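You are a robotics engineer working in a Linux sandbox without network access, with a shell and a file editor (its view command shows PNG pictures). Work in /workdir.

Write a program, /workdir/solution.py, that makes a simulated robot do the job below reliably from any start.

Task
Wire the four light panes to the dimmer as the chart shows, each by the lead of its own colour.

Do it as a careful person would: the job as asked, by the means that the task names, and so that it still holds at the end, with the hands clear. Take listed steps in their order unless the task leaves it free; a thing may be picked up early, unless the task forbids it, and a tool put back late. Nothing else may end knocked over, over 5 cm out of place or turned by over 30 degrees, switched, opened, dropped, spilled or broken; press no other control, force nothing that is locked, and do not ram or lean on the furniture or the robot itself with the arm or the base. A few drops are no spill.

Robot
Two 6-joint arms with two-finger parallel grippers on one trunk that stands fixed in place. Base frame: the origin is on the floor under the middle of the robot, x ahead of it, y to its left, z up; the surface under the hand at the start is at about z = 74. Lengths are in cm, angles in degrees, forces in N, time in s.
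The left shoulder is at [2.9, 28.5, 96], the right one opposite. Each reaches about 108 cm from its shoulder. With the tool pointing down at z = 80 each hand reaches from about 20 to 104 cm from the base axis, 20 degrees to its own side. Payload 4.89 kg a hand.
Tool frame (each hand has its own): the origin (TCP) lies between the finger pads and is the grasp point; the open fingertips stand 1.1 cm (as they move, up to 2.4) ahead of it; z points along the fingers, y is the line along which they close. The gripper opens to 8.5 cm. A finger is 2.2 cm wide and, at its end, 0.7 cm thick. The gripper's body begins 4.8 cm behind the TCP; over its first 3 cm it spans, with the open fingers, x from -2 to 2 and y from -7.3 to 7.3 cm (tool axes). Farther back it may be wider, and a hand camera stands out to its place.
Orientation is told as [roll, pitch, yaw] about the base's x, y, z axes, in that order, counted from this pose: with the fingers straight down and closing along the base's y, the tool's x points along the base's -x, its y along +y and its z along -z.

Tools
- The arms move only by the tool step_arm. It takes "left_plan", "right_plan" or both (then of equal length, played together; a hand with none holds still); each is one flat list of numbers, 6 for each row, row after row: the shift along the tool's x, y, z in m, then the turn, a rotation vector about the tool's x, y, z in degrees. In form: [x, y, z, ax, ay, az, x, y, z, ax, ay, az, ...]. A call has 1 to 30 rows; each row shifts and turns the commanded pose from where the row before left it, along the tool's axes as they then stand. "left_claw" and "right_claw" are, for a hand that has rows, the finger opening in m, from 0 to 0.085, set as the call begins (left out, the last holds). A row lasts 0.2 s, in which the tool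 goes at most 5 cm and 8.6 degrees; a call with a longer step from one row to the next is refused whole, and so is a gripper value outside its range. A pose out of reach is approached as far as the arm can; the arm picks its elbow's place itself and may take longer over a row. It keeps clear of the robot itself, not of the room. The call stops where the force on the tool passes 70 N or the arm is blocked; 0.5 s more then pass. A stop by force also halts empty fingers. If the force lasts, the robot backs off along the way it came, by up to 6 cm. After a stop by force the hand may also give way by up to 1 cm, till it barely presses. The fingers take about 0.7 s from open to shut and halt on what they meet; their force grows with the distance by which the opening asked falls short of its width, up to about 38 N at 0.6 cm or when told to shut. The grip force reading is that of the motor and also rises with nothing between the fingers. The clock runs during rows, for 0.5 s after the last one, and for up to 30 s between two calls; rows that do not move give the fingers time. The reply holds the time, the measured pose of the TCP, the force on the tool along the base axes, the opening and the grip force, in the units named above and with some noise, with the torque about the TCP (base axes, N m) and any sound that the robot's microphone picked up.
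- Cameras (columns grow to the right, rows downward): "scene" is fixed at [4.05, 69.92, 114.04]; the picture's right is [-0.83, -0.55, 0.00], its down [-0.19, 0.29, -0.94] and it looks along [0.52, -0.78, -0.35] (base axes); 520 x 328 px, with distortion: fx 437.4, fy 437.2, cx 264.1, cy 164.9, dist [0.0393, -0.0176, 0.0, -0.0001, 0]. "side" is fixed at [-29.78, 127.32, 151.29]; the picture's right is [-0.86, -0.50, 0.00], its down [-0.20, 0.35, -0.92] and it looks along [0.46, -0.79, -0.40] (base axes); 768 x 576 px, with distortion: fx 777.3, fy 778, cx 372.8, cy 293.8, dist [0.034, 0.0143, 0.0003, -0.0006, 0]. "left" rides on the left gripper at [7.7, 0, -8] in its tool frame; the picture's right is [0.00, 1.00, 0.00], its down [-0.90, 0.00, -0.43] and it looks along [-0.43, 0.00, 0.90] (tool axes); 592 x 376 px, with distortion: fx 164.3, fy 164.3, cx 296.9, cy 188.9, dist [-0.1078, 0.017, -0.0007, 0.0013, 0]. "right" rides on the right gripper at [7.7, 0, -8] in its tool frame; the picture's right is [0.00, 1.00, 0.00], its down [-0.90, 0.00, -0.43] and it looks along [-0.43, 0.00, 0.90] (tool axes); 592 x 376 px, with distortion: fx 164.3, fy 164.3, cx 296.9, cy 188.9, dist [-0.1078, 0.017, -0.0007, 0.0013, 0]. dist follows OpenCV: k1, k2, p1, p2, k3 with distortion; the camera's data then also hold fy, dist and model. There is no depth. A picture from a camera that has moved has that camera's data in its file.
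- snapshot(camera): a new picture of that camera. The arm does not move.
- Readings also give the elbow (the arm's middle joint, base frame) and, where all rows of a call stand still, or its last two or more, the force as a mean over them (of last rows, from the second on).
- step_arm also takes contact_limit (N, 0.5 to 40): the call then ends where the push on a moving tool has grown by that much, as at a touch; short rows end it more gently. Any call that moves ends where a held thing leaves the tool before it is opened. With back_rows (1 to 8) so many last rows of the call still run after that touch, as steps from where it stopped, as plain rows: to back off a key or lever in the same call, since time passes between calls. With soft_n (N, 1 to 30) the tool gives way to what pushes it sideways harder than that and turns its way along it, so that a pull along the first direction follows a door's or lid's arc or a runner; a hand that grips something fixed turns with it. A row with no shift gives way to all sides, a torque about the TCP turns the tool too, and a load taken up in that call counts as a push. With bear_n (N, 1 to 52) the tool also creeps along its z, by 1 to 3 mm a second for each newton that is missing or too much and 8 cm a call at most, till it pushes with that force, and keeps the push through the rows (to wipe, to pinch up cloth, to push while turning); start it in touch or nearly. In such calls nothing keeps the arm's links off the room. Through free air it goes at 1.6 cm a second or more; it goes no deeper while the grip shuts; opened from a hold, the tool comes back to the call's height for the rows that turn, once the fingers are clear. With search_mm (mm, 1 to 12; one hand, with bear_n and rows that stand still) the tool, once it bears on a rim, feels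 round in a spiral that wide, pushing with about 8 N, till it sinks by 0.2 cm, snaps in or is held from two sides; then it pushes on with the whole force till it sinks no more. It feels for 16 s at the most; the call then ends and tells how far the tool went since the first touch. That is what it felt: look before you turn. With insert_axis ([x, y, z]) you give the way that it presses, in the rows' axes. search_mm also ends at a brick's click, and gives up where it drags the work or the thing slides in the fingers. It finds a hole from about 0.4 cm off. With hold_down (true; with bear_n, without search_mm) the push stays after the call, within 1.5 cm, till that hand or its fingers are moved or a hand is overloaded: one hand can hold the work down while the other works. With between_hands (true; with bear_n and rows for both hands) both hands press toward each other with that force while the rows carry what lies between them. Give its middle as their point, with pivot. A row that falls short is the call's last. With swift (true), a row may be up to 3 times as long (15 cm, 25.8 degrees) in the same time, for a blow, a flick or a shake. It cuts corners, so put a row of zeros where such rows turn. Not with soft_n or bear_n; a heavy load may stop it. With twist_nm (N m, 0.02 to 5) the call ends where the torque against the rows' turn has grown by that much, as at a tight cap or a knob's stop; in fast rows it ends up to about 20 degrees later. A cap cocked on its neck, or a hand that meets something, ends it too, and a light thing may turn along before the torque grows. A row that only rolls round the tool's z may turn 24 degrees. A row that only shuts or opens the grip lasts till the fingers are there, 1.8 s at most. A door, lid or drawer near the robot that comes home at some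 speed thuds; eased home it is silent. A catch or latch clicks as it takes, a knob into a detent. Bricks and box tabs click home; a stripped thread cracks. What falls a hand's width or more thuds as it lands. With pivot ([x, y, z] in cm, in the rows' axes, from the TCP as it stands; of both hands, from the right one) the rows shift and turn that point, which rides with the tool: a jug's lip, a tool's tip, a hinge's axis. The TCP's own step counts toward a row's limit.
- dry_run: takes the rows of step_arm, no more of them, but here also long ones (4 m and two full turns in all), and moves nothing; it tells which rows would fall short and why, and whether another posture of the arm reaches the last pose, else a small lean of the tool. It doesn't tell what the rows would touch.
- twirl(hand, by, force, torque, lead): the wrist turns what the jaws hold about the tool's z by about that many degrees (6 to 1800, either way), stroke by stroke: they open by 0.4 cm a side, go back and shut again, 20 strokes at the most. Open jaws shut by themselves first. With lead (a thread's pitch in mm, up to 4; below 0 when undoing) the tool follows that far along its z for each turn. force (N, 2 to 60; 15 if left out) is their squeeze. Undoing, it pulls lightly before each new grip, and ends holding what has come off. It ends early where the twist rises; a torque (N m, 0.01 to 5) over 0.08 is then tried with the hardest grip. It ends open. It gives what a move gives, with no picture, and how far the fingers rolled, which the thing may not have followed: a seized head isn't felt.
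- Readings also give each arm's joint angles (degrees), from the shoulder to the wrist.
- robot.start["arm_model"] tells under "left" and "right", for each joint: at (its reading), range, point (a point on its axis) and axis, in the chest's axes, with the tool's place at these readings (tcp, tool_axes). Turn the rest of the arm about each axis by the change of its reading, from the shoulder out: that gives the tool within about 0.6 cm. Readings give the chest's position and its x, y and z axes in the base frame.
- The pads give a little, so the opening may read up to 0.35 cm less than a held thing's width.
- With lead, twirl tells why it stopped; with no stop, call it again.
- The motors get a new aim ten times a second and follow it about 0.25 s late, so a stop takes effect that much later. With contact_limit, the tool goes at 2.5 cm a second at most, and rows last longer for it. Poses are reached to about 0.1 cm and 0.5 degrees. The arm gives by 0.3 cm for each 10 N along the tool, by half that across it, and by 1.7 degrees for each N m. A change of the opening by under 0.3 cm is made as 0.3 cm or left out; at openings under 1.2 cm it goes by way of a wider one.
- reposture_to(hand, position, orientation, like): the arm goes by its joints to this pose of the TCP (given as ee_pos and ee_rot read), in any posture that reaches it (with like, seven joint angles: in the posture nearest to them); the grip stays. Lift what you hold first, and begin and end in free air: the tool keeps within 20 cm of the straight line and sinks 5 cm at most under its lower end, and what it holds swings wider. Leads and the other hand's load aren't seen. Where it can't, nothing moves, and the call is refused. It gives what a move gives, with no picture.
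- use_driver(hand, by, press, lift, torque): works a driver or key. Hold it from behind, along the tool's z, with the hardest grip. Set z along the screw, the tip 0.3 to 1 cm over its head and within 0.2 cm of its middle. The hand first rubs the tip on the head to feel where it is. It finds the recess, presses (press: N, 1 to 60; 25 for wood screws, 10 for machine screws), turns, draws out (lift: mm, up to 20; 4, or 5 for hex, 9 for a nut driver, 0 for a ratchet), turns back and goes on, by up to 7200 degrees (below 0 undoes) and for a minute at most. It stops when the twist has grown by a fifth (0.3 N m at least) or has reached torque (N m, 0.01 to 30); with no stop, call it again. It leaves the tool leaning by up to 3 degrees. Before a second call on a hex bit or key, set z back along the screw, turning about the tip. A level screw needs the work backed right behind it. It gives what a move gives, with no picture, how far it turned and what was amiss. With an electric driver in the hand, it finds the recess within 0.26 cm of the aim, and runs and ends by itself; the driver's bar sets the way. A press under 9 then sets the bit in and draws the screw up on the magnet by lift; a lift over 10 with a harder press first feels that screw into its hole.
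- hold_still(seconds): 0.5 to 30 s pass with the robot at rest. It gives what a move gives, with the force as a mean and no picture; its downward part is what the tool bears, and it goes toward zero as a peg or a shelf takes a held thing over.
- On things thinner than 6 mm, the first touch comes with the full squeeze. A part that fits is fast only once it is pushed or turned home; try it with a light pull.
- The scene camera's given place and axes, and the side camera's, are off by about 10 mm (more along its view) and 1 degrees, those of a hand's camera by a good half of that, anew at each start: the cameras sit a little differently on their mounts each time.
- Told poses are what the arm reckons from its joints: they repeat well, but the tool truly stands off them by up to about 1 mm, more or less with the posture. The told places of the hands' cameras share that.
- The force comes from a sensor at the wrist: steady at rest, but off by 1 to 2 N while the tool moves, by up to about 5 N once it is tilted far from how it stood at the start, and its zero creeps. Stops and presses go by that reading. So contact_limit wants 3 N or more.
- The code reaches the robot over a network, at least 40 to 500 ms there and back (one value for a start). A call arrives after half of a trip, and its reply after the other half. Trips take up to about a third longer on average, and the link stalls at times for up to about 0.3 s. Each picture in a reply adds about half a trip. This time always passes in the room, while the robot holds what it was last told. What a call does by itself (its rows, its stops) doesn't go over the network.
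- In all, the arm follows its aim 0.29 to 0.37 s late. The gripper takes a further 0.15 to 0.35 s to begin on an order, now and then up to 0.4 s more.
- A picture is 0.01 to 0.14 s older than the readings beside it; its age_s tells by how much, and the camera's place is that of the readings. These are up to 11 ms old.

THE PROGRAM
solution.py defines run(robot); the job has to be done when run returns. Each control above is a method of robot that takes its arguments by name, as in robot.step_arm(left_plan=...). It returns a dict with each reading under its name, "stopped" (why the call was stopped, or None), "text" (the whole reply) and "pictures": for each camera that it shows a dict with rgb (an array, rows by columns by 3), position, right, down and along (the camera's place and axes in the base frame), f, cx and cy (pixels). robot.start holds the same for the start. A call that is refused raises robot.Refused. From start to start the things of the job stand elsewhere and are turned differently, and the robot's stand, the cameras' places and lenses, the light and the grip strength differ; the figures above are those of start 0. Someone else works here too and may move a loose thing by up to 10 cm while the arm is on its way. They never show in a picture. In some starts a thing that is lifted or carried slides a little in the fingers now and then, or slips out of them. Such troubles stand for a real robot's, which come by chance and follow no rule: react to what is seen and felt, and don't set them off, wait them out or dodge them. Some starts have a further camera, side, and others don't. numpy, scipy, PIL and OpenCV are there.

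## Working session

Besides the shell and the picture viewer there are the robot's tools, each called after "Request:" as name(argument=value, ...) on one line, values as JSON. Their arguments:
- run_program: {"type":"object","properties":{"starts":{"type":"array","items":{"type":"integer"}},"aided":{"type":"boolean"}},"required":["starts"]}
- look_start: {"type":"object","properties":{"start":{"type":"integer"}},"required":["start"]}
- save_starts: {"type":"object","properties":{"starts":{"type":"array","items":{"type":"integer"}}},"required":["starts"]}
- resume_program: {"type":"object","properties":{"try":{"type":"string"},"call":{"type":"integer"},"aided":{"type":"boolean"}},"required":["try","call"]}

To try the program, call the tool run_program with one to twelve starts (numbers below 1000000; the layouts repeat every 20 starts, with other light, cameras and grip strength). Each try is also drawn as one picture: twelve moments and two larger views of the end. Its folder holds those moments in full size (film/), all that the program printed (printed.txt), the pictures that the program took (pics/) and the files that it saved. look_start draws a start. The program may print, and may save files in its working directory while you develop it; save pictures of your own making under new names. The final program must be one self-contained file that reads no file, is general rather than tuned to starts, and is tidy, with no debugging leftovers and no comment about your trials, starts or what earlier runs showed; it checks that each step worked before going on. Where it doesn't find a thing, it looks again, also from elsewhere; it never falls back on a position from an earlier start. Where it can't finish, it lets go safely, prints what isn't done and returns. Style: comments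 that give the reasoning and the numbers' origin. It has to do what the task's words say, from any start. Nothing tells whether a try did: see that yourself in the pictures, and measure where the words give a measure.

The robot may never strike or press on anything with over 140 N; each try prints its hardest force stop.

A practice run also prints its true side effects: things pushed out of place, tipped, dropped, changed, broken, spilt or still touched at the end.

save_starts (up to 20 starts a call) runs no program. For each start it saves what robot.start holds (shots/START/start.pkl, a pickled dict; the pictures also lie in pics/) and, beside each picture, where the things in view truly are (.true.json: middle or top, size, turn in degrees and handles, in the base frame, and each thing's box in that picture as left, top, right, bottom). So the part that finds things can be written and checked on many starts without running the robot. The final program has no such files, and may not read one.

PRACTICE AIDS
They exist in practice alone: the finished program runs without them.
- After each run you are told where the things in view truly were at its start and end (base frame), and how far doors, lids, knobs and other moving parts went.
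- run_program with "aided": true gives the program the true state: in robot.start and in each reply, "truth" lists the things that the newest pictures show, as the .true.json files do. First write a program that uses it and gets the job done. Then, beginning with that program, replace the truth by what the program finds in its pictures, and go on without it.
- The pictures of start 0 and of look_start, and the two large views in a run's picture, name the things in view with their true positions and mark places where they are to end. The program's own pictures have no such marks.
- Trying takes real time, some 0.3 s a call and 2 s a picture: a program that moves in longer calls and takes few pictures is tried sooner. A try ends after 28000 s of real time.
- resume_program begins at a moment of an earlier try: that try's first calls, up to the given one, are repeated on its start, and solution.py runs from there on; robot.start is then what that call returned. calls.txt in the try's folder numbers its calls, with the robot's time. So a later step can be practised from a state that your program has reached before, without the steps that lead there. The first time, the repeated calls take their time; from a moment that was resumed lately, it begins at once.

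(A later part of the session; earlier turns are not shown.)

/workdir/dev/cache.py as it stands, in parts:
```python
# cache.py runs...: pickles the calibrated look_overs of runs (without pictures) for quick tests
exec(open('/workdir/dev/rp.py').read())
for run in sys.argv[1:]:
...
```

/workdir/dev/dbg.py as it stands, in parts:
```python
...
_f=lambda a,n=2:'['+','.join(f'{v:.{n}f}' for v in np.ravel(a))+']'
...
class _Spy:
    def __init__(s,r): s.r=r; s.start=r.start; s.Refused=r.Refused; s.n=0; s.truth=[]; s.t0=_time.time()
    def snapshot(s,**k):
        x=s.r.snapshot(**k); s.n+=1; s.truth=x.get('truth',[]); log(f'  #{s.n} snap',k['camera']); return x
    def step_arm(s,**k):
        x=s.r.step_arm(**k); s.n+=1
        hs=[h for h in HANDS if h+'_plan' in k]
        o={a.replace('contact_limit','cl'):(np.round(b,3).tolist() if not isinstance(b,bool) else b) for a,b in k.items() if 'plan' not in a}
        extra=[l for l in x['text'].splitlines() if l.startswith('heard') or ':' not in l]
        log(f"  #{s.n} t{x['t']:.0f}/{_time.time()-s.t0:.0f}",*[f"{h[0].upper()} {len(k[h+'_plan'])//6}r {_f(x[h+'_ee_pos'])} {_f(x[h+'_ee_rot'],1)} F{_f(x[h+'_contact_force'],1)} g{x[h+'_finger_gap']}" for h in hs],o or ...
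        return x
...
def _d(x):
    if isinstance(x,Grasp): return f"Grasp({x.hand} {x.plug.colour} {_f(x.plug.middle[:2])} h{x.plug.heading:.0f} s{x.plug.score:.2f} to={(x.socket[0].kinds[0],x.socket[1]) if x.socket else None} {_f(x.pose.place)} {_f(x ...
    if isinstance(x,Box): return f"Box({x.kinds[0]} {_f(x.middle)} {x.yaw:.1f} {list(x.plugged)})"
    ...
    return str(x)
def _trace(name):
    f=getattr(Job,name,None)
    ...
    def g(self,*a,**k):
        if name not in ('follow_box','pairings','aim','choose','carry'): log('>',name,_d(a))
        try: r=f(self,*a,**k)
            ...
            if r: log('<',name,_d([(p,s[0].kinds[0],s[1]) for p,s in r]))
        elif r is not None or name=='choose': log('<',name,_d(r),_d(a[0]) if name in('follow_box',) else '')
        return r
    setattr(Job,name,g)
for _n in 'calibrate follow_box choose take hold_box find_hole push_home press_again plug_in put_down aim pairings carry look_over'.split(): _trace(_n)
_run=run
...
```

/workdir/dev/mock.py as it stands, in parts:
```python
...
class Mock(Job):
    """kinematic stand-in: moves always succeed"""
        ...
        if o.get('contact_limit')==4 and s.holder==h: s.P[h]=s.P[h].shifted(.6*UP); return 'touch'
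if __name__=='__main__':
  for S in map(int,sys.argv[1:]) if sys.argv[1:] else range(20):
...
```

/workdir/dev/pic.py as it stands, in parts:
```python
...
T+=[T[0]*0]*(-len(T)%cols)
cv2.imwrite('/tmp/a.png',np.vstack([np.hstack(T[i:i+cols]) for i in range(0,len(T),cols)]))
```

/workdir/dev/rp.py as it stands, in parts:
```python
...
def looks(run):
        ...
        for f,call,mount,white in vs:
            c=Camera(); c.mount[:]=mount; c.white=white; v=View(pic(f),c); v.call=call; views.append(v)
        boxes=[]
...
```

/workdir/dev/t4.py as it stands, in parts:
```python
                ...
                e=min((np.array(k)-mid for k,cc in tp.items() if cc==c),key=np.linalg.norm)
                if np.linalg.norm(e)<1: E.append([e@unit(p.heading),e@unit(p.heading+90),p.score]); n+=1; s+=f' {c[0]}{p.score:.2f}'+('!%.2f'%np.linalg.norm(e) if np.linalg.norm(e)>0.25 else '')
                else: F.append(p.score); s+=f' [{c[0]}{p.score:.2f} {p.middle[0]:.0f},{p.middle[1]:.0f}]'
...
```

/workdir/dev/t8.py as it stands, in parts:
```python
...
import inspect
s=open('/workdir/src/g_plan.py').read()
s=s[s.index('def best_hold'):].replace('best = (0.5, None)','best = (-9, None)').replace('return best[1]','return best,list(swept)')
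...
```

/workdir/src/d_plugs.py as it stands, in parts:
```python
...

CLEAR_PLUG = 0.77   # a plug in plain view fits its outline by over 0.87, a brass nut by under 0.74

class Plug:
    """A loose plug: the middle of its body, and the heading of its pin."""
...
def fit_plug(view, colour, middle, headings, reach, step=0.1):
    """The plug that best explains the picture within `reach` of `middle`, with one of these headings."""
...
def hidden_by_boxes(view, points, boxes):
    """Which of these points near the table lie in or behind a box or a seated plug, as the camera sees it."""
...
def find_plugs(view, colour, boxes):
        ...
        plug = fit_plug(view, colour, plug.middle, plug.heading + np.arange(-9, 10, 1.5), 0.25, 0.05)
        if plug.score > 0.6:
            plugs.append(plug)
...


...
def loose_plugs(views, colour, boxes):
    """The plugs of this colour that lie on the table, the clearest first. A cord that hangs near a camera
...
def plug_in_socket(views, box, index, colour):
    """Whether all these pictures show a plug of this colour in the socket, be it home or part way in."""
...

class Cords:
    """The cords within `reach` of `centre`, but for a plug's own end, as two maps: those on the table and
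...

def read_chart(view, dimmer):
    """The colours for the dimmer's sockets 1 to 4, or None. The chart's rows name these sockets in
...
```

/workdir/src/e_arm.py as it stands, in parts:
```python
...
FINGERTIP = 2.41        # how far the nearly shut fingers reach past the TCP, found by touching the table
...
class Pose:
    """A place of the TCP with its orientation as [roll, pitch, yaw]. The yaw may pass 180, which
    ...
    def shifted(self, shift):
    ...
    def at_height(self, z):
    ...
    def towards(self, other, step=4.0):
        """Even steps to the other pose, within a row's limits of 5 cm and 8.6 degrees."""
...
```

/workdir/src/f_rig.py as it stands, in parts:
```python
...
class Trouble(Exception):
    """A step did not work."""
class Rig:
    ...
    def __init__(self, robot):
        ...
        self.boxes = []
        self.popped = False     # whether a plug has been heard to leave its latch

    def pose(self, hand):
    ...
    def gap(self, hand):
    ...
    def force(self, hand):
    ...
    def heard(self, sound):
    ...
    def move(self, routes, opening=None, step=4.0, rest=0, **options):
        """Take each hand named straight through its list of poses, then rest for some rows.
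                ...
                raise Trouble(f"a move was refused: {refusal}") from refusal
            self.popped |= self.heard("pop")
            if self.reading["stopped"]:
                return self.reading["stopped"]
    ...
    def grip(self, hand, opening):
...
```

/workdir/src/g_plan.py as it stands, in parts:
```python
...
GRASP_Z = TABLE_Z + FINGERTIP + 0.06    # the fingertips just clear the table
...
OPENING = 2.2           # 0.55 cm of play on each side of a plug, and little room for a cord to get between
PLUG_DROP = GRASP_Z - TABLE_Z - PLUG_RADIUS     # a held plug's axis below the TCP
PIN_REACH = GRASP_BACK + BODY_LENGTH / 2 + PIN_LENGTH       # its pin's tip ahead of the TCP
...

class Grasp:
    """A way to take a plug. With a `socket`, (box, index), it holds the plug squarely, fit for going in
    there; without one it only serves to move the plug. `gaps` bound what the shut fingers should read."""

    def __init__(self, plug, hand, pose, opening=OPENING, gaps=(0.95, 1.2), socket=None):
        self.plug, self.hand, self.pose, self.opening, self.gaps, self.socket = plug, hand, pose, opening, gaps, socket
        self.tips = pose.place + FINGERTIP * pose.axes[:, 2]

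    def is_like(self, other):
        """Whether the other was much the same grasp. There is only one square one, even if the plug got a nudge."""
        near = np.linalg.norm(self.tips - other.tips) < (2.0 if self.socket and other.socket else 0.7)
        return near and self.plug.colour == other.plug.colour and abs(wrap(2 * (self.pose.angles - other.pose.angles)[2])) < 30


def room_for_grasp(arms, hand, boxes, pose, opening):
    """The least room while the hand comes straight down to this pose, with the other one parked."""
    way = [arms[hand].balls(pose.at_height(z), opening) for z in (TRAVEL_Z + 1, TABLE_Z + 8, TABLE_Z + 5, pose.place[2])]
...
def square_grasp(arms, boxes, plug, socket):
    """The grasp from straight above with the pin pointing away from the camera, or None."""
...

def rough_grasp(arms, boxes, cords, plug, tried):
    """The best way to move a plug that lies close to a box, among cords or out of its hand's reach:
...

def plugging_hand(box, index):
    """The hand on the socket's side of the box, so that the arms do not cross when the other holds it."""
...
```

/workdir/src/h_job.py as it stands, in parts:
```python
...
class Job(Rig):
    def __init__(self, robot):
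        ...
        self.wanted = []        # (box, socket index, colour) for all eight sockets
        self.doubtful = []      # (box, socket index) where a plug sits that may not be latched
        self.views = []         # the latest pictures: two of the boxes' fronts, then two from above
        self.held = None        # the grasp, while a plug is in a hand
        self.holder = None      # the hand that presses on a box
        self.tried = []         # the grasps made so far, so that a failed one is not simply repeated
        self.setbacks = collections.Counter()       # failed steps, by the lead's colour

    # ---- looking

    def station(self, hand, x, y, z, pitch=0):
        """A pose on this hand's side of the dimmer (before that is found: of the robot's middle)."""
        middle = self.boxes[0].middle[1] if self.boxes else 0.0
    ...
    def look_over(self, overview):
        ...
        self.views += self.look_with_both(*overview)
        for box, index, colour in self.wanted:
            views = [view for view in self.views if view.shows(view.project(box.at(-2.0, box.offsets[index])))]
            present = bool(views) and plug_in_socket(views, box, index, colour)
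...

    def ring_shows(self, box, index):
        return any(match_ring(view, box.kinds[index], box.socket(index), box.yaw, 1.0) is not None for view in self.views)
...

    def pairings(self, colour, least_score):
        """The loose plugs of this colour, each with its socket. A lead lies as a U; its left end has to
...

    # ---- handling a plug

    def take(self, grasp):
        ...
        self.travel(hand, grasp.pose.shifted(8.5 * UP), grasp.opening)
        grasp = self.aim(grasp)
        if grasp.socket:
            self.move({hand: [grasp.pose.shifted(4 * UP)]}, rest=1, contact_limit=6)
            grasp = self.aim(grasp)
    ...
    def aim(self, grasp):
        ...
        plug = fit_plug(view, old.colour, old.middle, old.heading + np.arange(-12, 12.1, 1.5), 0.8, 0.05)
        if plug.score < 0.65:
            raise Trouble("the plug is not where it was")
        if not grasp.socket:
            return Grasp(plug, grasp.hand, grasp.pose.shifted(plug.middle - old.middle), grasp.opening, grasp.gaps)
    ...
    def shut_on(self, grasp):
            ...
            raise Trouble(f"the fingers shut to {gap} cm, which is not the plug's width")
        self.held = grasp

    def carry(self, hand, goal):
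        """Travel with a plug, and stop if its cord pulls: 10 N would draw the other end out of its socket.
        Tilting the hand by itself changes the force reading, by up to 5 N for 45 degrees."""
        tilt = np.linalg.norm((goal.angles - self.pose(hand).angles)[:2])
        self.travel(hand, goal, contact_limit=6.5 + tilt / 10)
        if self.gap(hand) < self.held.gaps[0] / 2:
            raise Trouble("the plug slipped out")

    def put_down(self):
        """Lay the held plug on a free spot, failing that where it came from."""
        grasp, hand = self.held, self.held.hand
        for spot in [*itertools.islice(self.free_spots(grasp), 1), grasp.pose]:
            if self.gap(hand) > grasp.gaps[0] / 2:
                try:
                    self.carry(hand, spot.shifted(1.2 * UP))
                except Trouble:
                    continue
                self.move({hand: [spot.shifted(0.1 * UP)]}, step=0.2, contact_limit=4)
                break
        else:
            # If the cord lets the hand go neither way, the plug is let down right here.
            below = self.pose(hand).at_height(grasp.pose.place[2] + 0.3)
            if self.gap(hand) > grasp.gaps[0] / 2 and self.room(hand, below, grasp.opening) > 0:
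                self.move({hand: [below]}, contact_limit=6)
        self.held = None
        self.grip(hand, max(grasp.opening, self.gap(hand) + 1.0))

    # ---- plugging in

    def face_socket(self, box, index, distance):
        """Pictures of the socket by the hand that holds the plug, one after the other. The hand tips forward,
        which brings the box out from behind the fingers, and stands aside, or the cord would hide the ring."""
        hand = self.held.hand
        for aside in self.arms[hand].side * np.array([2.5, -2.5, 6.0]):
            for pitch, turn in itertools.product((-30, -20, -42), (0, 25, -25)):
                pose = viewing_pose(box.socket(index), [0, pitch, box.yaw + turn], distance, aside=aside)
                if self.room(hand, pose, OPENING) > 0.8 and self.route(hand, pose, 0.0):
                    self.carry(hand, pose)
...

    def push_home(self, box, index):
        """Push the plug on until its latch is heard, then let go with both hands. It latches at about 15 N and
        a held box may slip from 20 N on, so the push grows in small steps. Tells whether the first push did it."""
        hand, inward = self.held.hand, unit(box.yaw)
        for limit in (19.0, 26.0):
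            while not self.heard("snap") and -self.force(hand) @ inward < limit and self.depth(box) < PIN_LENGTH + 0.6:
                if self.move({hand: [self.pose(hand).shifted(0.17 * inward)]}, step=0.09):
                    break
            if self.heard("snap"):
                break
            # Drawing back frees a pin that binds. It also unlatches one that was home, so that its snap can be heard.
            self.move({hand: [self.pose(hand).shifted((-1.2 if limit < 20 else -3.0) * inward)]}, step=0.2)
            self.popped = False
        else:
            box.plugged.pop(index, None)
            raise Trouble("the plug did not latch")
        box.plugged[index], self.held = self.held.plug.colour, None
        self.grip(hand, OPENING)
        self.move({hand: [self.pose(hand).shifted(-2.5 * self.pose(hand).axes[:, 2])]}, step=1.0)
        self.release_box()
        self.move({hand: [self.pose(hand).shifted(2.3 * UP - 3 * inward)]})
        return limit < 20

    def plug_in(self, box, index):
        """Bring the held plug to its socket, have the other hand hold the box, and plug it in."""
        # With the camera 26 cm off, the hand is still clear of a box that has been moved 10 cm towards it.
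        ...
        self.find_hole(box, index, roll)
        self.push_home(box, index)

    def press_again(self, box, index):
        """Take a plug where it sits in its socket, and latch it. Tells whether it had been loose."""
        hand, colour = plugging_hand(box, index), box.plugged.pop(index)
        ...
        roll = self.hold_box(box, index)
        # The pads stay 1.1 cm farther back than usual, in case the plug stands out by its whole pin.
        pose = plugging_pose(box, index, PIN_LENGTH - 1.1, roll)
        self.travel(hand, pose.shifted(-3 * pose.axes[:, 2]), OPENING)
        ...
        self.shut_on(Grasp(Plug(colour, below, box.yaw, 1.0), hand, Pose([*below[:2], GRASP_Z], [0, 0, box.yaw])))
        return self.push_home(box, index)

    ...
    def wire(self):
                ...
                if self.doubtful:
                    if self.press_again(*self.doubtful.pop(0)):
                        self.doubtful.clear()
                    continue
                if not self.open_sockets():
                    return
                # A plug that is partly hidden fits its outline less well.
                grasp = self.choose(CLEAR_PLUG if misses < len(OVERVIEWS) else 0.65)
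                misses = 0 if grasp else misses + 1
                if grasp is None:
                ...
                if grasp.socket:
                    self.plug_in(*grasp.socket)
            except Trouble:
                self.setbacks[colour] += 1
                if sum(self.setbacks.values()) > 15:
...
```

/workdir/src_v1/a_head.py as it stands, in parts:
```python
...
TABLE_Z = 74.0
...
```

```bash
cd /workdir && rm -rf src_v2 && cp -r src src_v2 && cat > dev/ed.py <<'E'
def sub(p,*pairs):
    p='/workdir/src/'+p; s=open(p).read()
    for a,b in pairs:
        assert s.count(a)==1,(p,a,s.count(a))
        s=s.replace(a,b)
    open(p,'w').write(s)
def between(p,a,b,new):
    p='/workdir/src/'+p; s=open(p).read()
    assert s.count(a)==1,(p,a,s.count(a))
    i=s.index(a); j=s.index(b,i) if b else len(s)
    open(p,'w').write(s[:i]+new+s[j:])
E
PYTHONPATH=dev python - <<'E'
from ed import *
sub('d_plugs.py',
('CLEAR_PLUG = 0.77   # a plug in plain view fits its outline by over 0.87, a brass nut by under 0.74',
 '''# How well things fit a plug's outline: a plug in plain view by over 0.87; one that is partly covered,
# or a brass nut, by under 0.75; two cords side by side by up to 0.85 from afar, but under 0.8 from near.
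CLEAR_PLUG, SURE_PLUG = 0.8, 0.9'''),
('if plug.score > 0.6:','if plug.score > 0.4:'))
between('d_plugs.py','class Cords:','def read_chart','''def stands_out(views, box, index, colour):
    """Whether the plug in this socket is plainly not home, which it is not from 0.4 cm out."""
    fits = [fit_plug(view, colour, box.at(-BODY_LENGTH / 2 - 0.5, box.offsets[index]), [box.yaw], 1.0, 0.05) for view in views]
    outs = [(box.middle - fit.middle) @ unit(box.yaw) - BODY_LENGTH / 2 for fit in fits if fit.score > 0.75]
    return bool(outs) and min(outs) > 0.4


class Cords:
    """The cords within `reach` of `centre`, but for the end of `plug`, as maps: those on the table, by their
    colour, and those above it. A point in space holds a cord only if all the pictures show that colour there."""

    STEP = 0.15

    def __init__(self, views, boxes, centre, reach, plug=None):
        self.corner = centre[:2] - reach
        span = np.arange(0, 2 * reach, self.STEP)
        heights = np.arange(0.15, SOCKET_HEIGHT + 0.3, 0.3)     # no cord hangs higher than the sockets
        z, x, y = np.meshgrid(TABLE_Z + heights, self.corner[0] + span, self.corner[1] + span, indexing="ij")
        points = np.stack([x, y, z], -1).reshape(-1, len(span), 3)
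        filled = {colour: np.ones(points.shape[:2], bool) for colour in COLOURS}
        witnesses = np.zeros(points.shape[:2], int)
        for view in views:
            pixels, sight = view.project(points), view.place - points
            # A picture tells nothing where a box is in the line of sight: the wood passes for red or amber.
            behind = points - sight * (points[..., 2:] - TABLE_Z) / sight[..., 2:]
            tells = view.shows(pixels) & ~hidden_by_boxes(view, behind, boxes)
            witnesses += tells
            if plug:
                across = np.cross(sight, unit(plug.heading))
                own = np.abs(((points - plug.middle) * across).sum(-1)) < (PLUG_RADIUS + 0.4) * np.linalg.norm(across, axis=-1)
            for colour in COLOURS:
                # Widening the cords by a pixel allows for the cameras' errors.
                seen = view.sample(cv2.dilate(view.feature(colour), np.ones((2, 2))), pixels + 0.5) > 0.22
                if plug and abs(wrap(COLOURS[colour][0] - COLOURS[plug.colour][0])) < 45:   # a plug's rim may take a near hue
                    seen &= ~own
                filled[colour] &= seen | ~tells
        filled = {colour: cells.reshape(z.shape) for colour, cells in filled.items()}
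        witnesses = witnesses.reshape(z.shape)
        self.places = np.stack([x[0], y[0]], -1)
        self.low = {colour: (cells & (witnesses > 0))[0] for colour, cells in filled.items()}
        # One picture alone cannot tell heights; and seen from two, a cord on the table blurs up to about 1 cm.
        self.high = (np.any(list(filled.values()), axis=0) & (witnesses > 1))[heights > 1.0].any(0)

    def under(self, place, yaw, half_length, half_width, but=None):
        """About how many cm of cord lie on the table in this rectangle, but for one colour, and how many hang over it."""
        along, aside = np.meshgrid(np.arange(-half_length, half_length, 0.1), np.arange(-half_width, half_width, 0.1))
        points = place[:2] + along[..., None] * unit(yaw)[:2] + aside[..., None] * unit(yaw + 90)[:2]
        i, j = np.clip(np.round((points - self.corner) / self.STEP).astype(int), 0, len(self.high) - 1).T
        low = np.any([cells[i, j] for colour, cells in self.low.items() if colour != but], axis=0)
        return [cells.sum() * 0.1 ** 2 / 0.6 for cells in (low, self.high[i, j])]       # a cord maps 0.6 cm wide

    def stretches(self, plug):
        """Places where the cord that leaves this plug lies on the table, each as (middle, heading towards
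        the plug, length of cord to the plug, scatter in cm about a straight line)."""
        own = self.low[plug.colour]
        # A front spreads from the plug along the cord, over the gaps that crossing cords leave in its map.
        reached = np.linalg.norm(self.places - plug.middle[:2], axis=-1) < 2.4
        way, length = cv2.dilate(own.astype(np.uint8), np.ones((7, 7))) > 0, np.where(reached, 0.0, np.inf)
        for far in np.arange(2.4, 14.0, self.STEP):
            front = (cv2.dilate(reached.astype(np.uint8), np.ones((3, 3))) > 0) & way & ~reached
            length[front], reached = far, reached | front
        places, lengths = self.places[own], length[own]
        for place, far in zip(places[::12], lengths[::12]):
            near = np.linalg.norm(places - place, axis=1) < 1.8
            if 3.4 < far < 12 and near.sum() > 40:
                middle = places[near].mean(0)
                spreads, directions = np.linalg.eigh(np.cov(places[near].T))
                dx, dy = directions[:, 1] * np.sign((places[near][np.argmin(lengths[near])] - middle) @ directions[:, 1])
                yield np.array([*middle, TABLE_Z]), np.degrees(np.arctan2(dy, dx)), far, np.sqrt(spreads[0])


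''')
between('g_plan.py','class Grasp:','def room_for_grasp','''class Grasp:
    """A way to take a plug. With a `socket`, (box, index), it holds the plug squarely, fit for going in
    there; without one it only serves to move the plug. `gaps` bound what the shut fingers should read."""

    def __init__(self, plug, hand, pose, opening=OPENING, gaps=(0.95, 1.2), socket=None):
        self.plug, self.hand, self.pose, self.opening, self.gaps, self.socket = plug, hand, pose, opening, gaps, socket
        self.tips = pose.place + FINGERTIP * pose.axes[:, 2]
        self.by_cord = gaps == CORD_GAPS

    def is_like(self, other):
        """Whether the other took hold of the same plug's body, or of the same piece of cord."""
        return (self.plug.colour, self.by_cord) == (other.plug.colour, other.by_cord) \\
            and np.linalg.norm(self.tips - other.tips) < 2.0


''')
sub('g_plan.py',('PLUG_DROP = ','CORD_GAPS = (0.1, 0.75)     # what the fingers read when shut on a cord of 0.3 cm, or on two\nPLUG_DROP = '))
between('g_plan.py','def rough_grasp','def plugging_hand','''def both_hands_grasps(plug, tips, pitch, yaw, opening, gaps):
    """All the ways for either hand to bring its fingertips to this place and attitude."""
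    for hand, flip, turns in itertools.product(HANDS, (0, 180), (0, 360, -360)):
        pose = Pose(tips, [0, pitch, wrap(yaw + flip) + turns])
        yield Grasp(plug, hand, pose.shifted(-FINGERTIP * pose.axes[:, 2]), opening, gaps)


def body_grasps(cords, plug):
    """Ways to take a plug by its body just to move it: askew, leaning, or over the cords beside it. Each as (cost, grasp)."""
    for back, skew, lift, pitch in itertools.product((0.0, 1.0, -1.1), (0, 25, -25, 45, -45), (0.0, 0.3), (0, 20, -20)):
        if not (pitch and lift) and not (back and abs(skew) > 30):
            opening = OPENING + 3.6 * np.sin(np.radians(skew)) ** 2
            tips = plug.middle - back * unit(plug.heading)
            tips[2] = GRASP_Z - FINGERTIP + lift + 1.1 * abs(np.sin(np.radians(pitch)))     # a leaning pad's corner is lower
            low, high = cords.under(tips, plug.heading + skew, 1.3, opening / 2 + 0.8)
            # Lifted by a cord's thickness the fingertips pass over the cords on the table, and still reach below the axis.
            cost = high + low * (0.2 if lift else 1.0) + lift + abs(skew) / 100 + abs(pitch) / 40 + 0.15 * abs(back)
            for grasp in both_hands_grasps(plug, tips, pitch, plug.heading + skew, opening, (0.9, 1.25 + abs(skew) / 25)):
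                yield cost, grasp


def cord_grasps(cords, plug):
    """Ways to take a plug by a free stretch of its cord, which draws it out from under others. Each as (cost, grasp)."""
    for middle, heading, length, scatter in cords.stretches(plug):
        # Once it is drawn along, the plug lies in line with that stretch. A single straight cord scatters by 0.25 cm.
        trailing = Plug(plug.colour, middle + length * unit(heading) + PLUG_RADIUS * UP, heading, plug.score)
        cost = 0.5 + length / 20 + 6 * max(0.0, scatter - 0.25) + sum(cords.under(middle, heading, 1.5, 2.1, but=plug.colour))
        for grasp in both_hands_grasps(trailing, middle + 0.06 * UP, 0, heading, OPENING, CORD_GAPS):
            yield cost, grasp


def cheapest_grasp(arms, boxes, choices, tried):
    """Of these (cost, grasp) the best for which there is room, or None. What has been tried before costs more."""
    choices = [(cost + abs(grasp.pose.angles[2]) / 1000 + 1.5 * sum(map(grasp.is_like, tried)), grasp) for cost, grasp in choices]
    best = (np.inf, None)
    for cost, grasp in sorted(choices, key=lambda choice: choice[0]):
        if cost < best[0]:
            room = room_for_grasp(arms, grasp.hand, boxes, grasp.pose, grasp.opening)
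            if room > 0.2:
                best = min(best, (cost + max(0.0, 1.0 - room), grasp), key=lambda choice: choice[0])
    return best[1]


''')
sub('f_rig.py',('''        self.popped = False     # whether a plug has been heard to leave its latch
''',''),('''            self.popped |= self.heard("pop")
''',''))
sub('h_job.py',('''        self.tried = []         # the grasps made so far, so that a failed one is not simply repeated
''','''        self.snagged = False    # whether a cord has held that hand back
        self.tried = []         # the grasps that did not end in a socket, so that they are not simply repeated
        self.covered = set()    # the colours of which a plug looked clear from afar but not from near
        self.nearest = np.inf   # the least x at which a plug has been seen: the table reaches that far
'''))
between('h_job.py','''        for box, index, colour in self.wanted:
            views = [view''','    def ring_shows','''        self.doubtful = []
        for box, index, colour in self.wanted:
            views = [view for view in self.views if view.shows(view.project(box.at(-2.0, box.offsets[index])))]
            if not (views and plug_in_socket(views, box, index, colour)):
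                if index in box.plugged and self.ring_shows(box, index):
                    del box.plugged[index]
            elif stands_out(self.views[2:], box, index, colour) or not (index in box.plugged or self.ring_shows(box, index)):
                box.plugged[index] = colour
                self.doubtful.append((box, index))

''')
between('h_job.py','    def pairings','    # ---- handling a plug','''    def pairings(self, plugs, sockets):
        """Each of a lead's loose plugs with its socket. A lead lies as a U; its left end has to go to
        the socket on the left, or the cord gets a loop and is then barely long enough."""
        if len(plugs) == 2:
            left = unit(plugs[0].heading + 90) + unit(plugs[1].heading + 90)
            plugs = sorted(plugs, key=lambda plug: plug.middle @ left)
            sockets = sorted(sockets, key=lambda socket: socket[0].socket(socket[1])[1])
        return zip(plugs, sockets)

    def grasp_for(self, plug, socket):
        """The square grasp for that socket if the plug lies free; else one that serves to lay it free, or None."""
        square, choices = None, []
        if socket:
            cords = Cords(self.views, self.boxes, plug.middle, 7.0, plug)
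            square, choices = square_grasp(self.arms, self.boxes, plug, socket), body_grasps(cords, plug)
            in_the_way = max(cords.under(plug.middle + 0.2 * unit(plug.heading), plug.heading, 1.7, OPENING / 2 + 0.7))
            if square and in_the_way < FEW_CORDS and not any(map(square.is_like, self.tried)):
                return square
        choices = [*choices, *cord_grasps(Cords(self.views, self.boxes, plug.middle, 13.0), plug)]
        return cheapest_grasp(self.arms, self.boxes, choices, self.tried) or square

    def choose(self, least_score):
        """The next grasp, or None if no plug is seen that can be taken. Where a lead has too few plugs in
        plain view, what fits a plug by more than `least_score` is taken for a covered one."""
        choices = []
        for colour in COLOURS:
            sockets = self.open_sockets(colour)
            plugs = loose_plugs(self.views[2:], colour, self.boxes) if sockets else []
            clear = [plug for plug in plugs if plug.score > (SURE_PLUG if colour in self.covered else CLEAR_PLUG)][:len(sockets)]
            covered = [(plug, None) for plug in plugs[len(clear):][:2] if plug.score > least_score and len(clear) < len(sockets)]
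            self.nearest = min([self.nearest] + [plug.middle[0] for plug in clear])
            for plug, socket in [*self.pairings(clear, sockets), *covered]:
                # Plugs near the boxes go first, before seated leads come to lie over them. A lead's end for the
                # screen goes before its other end, which opens the U; once begun, the lead is finished, and a
                # plug that has been laid free is taken at once. A lead that has given trouble waits.
                rank = 3 * self.setbacks[colour] - plug.middle[0] / 2 - 3 * (len(sockets) == 1)
                if socket:
                    rank -= 3 * (not socket[0].is_dimmer)
                    rank -= 10 * any(last.plug.colour == colour and not last.socket for last in self.tried[-1:])
                choices.append((rank + (0 if socket else 10 * (1 - plug.score)), plug, socket))
        grasps = (self.grasp_for(plug, socket) for _, plug, socket in sorted(choices, key=lambda choice: choice[0]))
        return next(filter(None, grasps), None)

    def free_spots(self, grasp):
        """Poses in which to lay the held plug down, the best first: near the hand, on bare table well clear of
        the boxes, within the lead's length, and turned so that the plug can then be taken squarely."""
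        here, colour = self.pose(grasp.hand), grasp.plug.colour
        cords = Cords(self.views, self.boxes, here.place, 22.0, None if grasp.by_cord else grasp.plug)
        seated = [box.socket(index) for box, index, wanted in self.wanted if wanted == colour and index in box.plugged]
        choices = []
        for dx, dy, turn in itertools.product(np.arange(-18, 19, 2.0), np.arange(-18, 19, 2.0), (0, 40, -40, 80, -80)):
            turned = here.angles[2] + turn - grasp.pose.angles[2]
            pose = Pose(here.at_height(grasp.pose.place[2]).place + [dx, dy, 0], grasp.pose.angles + [0, 0, turned])
            to_plug = Rotation.from_euler("z", turned, degrees=True).apply(grasp.plug.middle - grasp.pose.place)
            plug, shift = Plug(colour, pose.place + to_plug, grasp.plug.heading + turned, 1.0), pose.place - grasp.pose.place
            clear = min((box.middle - plug.middle) @ unit(box.yaw) for box in self.boxes
                        if box.is_dimmer or abs((plug.middle - box.middle) @ unit(box.yaw + 90)) < box.width / 2 + 7)
            # A cord can only pull, so then the hand has to go ahead of the plug, by more than the slack.
            follows = not grasp.by_cord or (shift @ unit(plug.heading) < -5 and shift @ unit(grasp.plug.heading) < 0)
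            if follows and clear > 10 and plug.middle[0] > self.nearest and abs((plug.middle - self.boxes[0].middle)[1]) < 30 \\
                    and all(np.linalg.norm(plug.middle - socket) < 38 for socket in seated):
                cost = np.hypot(dx, dy) / 8 + abs(turn) / 40 + max(cords.under(plug.middle, plug.heading, 4.0, 3.5)) / 2
                choices.append((cost, plug, pose))
        for _, plug, pose in sorted(choices, key=lambda choice: choice[0]):
            if room_for_grasp(self.arms, grasp.hand, self.boxes, pose, grasp.opening) > 0.5 \\
                    and all(square_grasp(self.arms, self.boxes, plug, socket) for socket in self.open_sockets(colour)):
                yield pose

''')
sub('h_job.py',('''        grasp = self.aim(grasp)
        if grasp.socket:
''','''        if grasp.by_cord:
            self.covered.discard(grasp.plug.colour)
        else:
            grasp = self.aim(grasp)
        if grasp.socket:
'''),
('''        if plug.score < 0.65:
            raise Trouble("the plug is not where it was")
''','''        if plug.score < CLEAR_PLUG:
            self.covered.add(plug.colour)
            raise Trouble("the plug is covered, or not where it was")
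'''),
('''        self.held = grasp

''','''        self.held, self.snagged = grasp, False

'''))
between('h_job.py','    def carry','    # ---- plugging in','''    def carry(self, hand, goal):
        """Travel with a plug, and give way if a cord pulls: 6 N would drag a box. Tilting the hand changes the
        force reading too, by 1 N in 9 degrees, so the way is cut into pieces that turn it no more than that."""
        route, steps, first = self.route(hand, goal, 0.0), [self.pose(hand)], 0
        if route is None:
            raise Trouble(f"the {hand} hand has no free way")
        for pose in route:
            steps += steps[-1].towards(pose, 2.0)
        for last, pose in enumerate(steps):
            if pose is steps[-1] or np.linalg.norm((pose.angles - steps[first].angles) * [1, 1, 0.25]) > 7:
                if self.move({hand: steps[first + 1:last + 1]}, contact_limit=4.5):
                    reached = min(range(first, last + 1), key=lambda k: np.linalg.norm(steps[k].place - self.pose(hand).place))
                    self.move({hand: steps[max(0, reached - 3):reached][::-1]})
                    self.snagged = True
                    raise Trouble("a cord holds the hand back")
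                first = last
        if self.gap(hand) < self.held.gaps[0] / 2:
            raise Trouble("the plug slipped out")

    def put_down(self):
        """Lay the held plug on a free spot; if a cord does not let it get there, then right here or where it came from."""
        grasp, hand = self.held, self.held.hand
        free = [] if self.snagged else list(itertools.islice(self.free_spots(grasp), 1))
        for spot in [*free, None, grasp.pose]:
            here = self.pose(hand)
            spot = spot or Pose([*here.place[:2], grasp.pose.place[2]], [*grasp.pose.angles[:2], here.angles[2]])
            if self.gap(hand) > grasp.gaps[0] / 2 and spot.place[0] > min(self.nearest, grasp.pose.place[0]) - 2:
                try:
                    self.carry(hand, spot.shifted(1.2 * UP))
                except Trouble:
                    continue
                self.move({hand: [spot.shifted(0.1 * UP)]}, step=0.2, contact_limit=4)
                break
        self.held = None
        self.grip(hand, max(grasp.opening, self.gap(hand) + 1.0))

''')
between('h_job.py','    def push_home','    def plug_in','''    def push_home(self, box, index):
        """Push the plug on until its latch is heard, then let go with both hands. It latches at about 15 N
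        and a held box may slip from 20 N on, so the push grows in small steps."""
        hand, inward = self.held.hand, unit(box.yaw)
        stopped = None
        while not self.heard("snap"):
            push = -self.force(hand) @ inward
            if stopped or push > 23 or self.depth(box) > PIN_LENGTH + 0.6:
                self.move({hand: []}, rest=5)       # the latch may still be creeping over
                if self.heard("snap"):
                    break
                # The first move only takes the bend out of the arm.
                self.move({hand: [self.pose(hand).shifted(-1.2 * inward)]}, step=0.2)
                self.move({hand: [self.pose(hand).shifted(-(self.depth(box) + 1.8) * inward)]}, step=0.3)
                raise Trouble("the plug did not latch")
            # Giving way to the side, by half of what the arm bends, keeps the pin from binding.
            aside = 0.008 * (self.force(hand) + push * inward)
            stopped = self.move({hand: [self.pose(hand).shifted(0.17 * inward + aside)]}, step=0.1, rest=1)
        box.plugged[index], self.held = self.held.plug.colour, None
        self.grip(hand, OPENING)
        self.move({hand: [self.pose(hand).shifted(-2.5 * self.pose(hand).axes[:, 2])]}, step=1.0)
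        self.release_box()
        self.move({hand: [self.pose(hand).shifted(2.3 * UP - 3 * inward)]})

''')
sub('h_job.py',('''        """Take a plug where it sits in its socket, and latch it. Tells whether it had been loose."""''','''        """Take a plug where it hangs in its socket, and latch it."""'''),
('        return self.push_home(box, index)','        self.push_home(box, index)'),
('''        # The pads stay 1.1 cm farther back than usual, in case the plug stands out by its whole pin.
        pose = plugging_pose(box, index, PIN_LENGTH - 1.1, roll)''','''        pose = plugging_pose(box, index, PIN_LENGTH - 0.9, roll)      # it stands out by 0.4 cm to its whole pin'''),
('''                    if self.press_again(*self.doubtful.pop(0)):
                        self.doubtful.clear()
                    continue''','''                    self.press_again(*self.doubtful[0])
                    continue'''),
('''                # A plug that is partly hidden fits its outline less well.
                grasp = self.choose(CLEAR_PLUG if misses < len(OVERVIEWS) else 0.65)
''','''                grasp = self.choose(0.6 if misses < 2 else 0.0)
'''),
('''                    self.plug_in(*grasp.socket)
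''','''                    self.plug_in(*grasp.socket)
                    self.tried.remove(grasp)
'''))
E
python - <<'E'
p='/workdir/dev/dbg.py'; s=open(p).read()
s=s.replace("hs=[h for h in HANDS if h+'_plan' in k]","hs=[h for h in HANDS if h+'_plan' in k]; hold=[f\"{h[0]}F{_f(x[h+'_contact_force'],0)}\" for h in HANDS if h not in hs and x[h+'_contact_force'][2]>15]")
s=s.replace("if x['stopped'] else '',*extra)","if x['stopped'] else '',*extra,*hold)")
s=s.replace("s.truth=x.get('truth',[]);","s.truth=x.get('truth',[]); s.truths[s.n]=s.truth; s.snaps.append(s.n);").replace("s.truth=[];","s.truth=[]; s.truths={}; s.snaps=[];")
s=s.replace("""        elif r is not None or name=='choose'""","""        elif name=='look_over':
            _LOOKS.append(([(len(self.robot.snaps)-4+k,self.robot.snaps[k-4],v.camera.mount.copy(),v.camera.white) for k,v in enumerate(self.views)],[(b.kinds,b.middle.copy(),b.yaw,dict(b.plugged)) for b in self.boxes],[(t['name'],t.get('centre')) for n in self.robot.snaps[-4:] for t in self.robot.truths[n]]))
            _pickle.dump(_LOOKS,open('looks.pkl','wb'))
            if self.doubtful: print('#',self.robot.n,'doubtful',_d(self.doubtful))
        elif r is not None or name=='choose'""")
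s=s.replace("def _trace(name):","_LOOKS=[]\ndef _trace(name):").replace("('follow_box','pairings','aim','choose','carry')","('follow_box','pairings','aim','choose','carry','grasp_for')").replace("carry look_over'","carry look_over grasp_for'")
s=s.replace("""_d(a[0]) if name in('follow_box',) else '')""","""_d(a[0]) if name in('follow_box','grasp_for') else '')""").replace("o{x.opening:.1f})","o{x.opening:.1f}{' CORD' if x.by_cord else ''})")
open(p,'w').write(s)
p='/workdir/dev/rp.py'; s=open(p).read()
s=s.replace("            c=Camera(); c.mount","            if isinstance(f,int): f=[g for g in sorted(glob.glob(f'/workdir/runs/{run}/pics/*.png')) if not os.path.basename(g).startswith('000') and ('left' in g or 'right' in g)][f]\n            c=Camera(); c.mount")
open(p,'w').write(s)
E
dev/mk.sh dev/dbg.py; cd dev; cat > t10.py <<'E'
# t10.py run:call ... : shows what would be chosen at these looks
exec(open('/workdir/dev/mock.py').read().split("if __name__")[0]); exec(open('/workdir/dev/rp.py').read().split('\n',2)[2])
tiles=[]
for a in sys.argv[1:]:
    run,call=a.split(':'); S=int(run.split('start')[1])%20
    views,boxes,*_=min(looks(run),key=lambda l:abs(l[0][3].call-int(call)))
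    J=Mock(survey(S)[0]['start']); J.boxes=boxes; J.views=views; J.nearest=29
    J.wanted=[(boxes[0],i,c) for i,c in enumerate(['red','green','blue','amber'])]+[(b,i,c) for b in boxes[1:] for i,c in enumerate(b.kinds)]
    xs=np.arange(22,62,.12); ys=np.arange(-36,36,.12); X,Y=np.meshgrid(xs,ys,indexing='ij'); P=np.stack([X,Y,0*X+74.4],-1)
    im=np.where((Y>0)[...,None],views[2].sample(views[2].rgb,views[2].project(P)),views[3].sample(views[3].rgb,views[3].project(P)))[...,::-1].clip(0,255).astype(np.uint8).copy()
    px=lambda p:(int((p[1]+36)/.12),int((p[0]-22)/.12))
    def rect(p,yaw,l,w,col): cv2.polylines(im,[np.array([px(p+a*l*unit(yaw)+b*w*unit(yaw+90)) for a,b in((-1,-1),(1,-1),(1,1),(-1,1))])],True,col,1)
    t=time.time(); txt=''
    for c in COLOURS:
        so=J.open_sockets(c)
        if not so: continue
        pl=loose_plugs(views[2:],c,boxes)[:3]; txt+=' '+c[0]+':'+','.join(f'{p.score:.2f}' for p in pl)
        for k,p in enumerate(pl):
            if p.score<.55 or (k>=len(so) and pl[len(so)-1].score>.9): continue
            cv2.putText(im,f'{p.score*100:.0f}',px(p.middle+[-1.5,-1,0]),0,.35,(0,0,0),1); cv2.circle(im,px(p.middle),2,(255,255,255),-1)
            g=J.grasp_for(p,so[0] if p.score>.9 else None)
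            if g:
                rect(g.tips,g.pose.angles[2],1.1,g.opening/2+.7,(0,0,0) if g.socket else (255,0,255))
                if not g.socket:
                    J.P[g.hand]=g.pose; sp=next(J.free_spots(g),None)
                    if sp: cv2.arrowedLine(im,px(g.tips),px(sp.place),(255,255,0),1); rect(sp.place,sp.angles[2],1.1,.6,(255,255,0))
                    else: txt+=' NOSPOT'
            else: txt+=' NOGRASP'
    print(a,views[3].call,txt,round(time.time()-t,1)); cv2.putText(im,a,(3,12),0,.45,(0,255,255),1); tiles.append(im)
tiles+=[tiles[0]*0]*(len(tiles)%2)
cv2.imwrite('/tmp/a.png',np.vstack([np.hstack(tiles[i:i+2]) for i in range(0,len(tiles),2)]))
E
python t10.py 016_start1:77 016_start1:220 016_start1:400 016_start3:222 016_start6:116 016_start6:295 015_start2:370 016_start5:275
```

```text
016_start1:77 77  r:0.98,0.97 a:0.98,0.98,0.74 g:0.92 b:0.98,0.98 1.9
016_start1:220 220  a:0.98,0.98,0.74 g:0.85,0.82,0.80 NOGRASP NOGRASP NOGRASP 2.5
016_start1:400 400  g:0.83,0.68,0.67 NOGRASP NOGRASP NOGRASP 1.8
016_start3:222 222  a:0.88,0.76,0.72 NOGRASP NOSPOT NOSPOT b:0.95,0.88 7.1
016_start6:116 116  r:0.97 a:0.98,0.97 g:0.98 b:0.74 3.2
016_start6:295 295  b:0.62 2.6
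015_start2:370 370  r:0.96 a:0.91,0.74,0.72 g:0.95,0.45 b:0.99,0.55,0.43 1.6
016_start5:275 275  g:0.97 b:0.97 0.6
```

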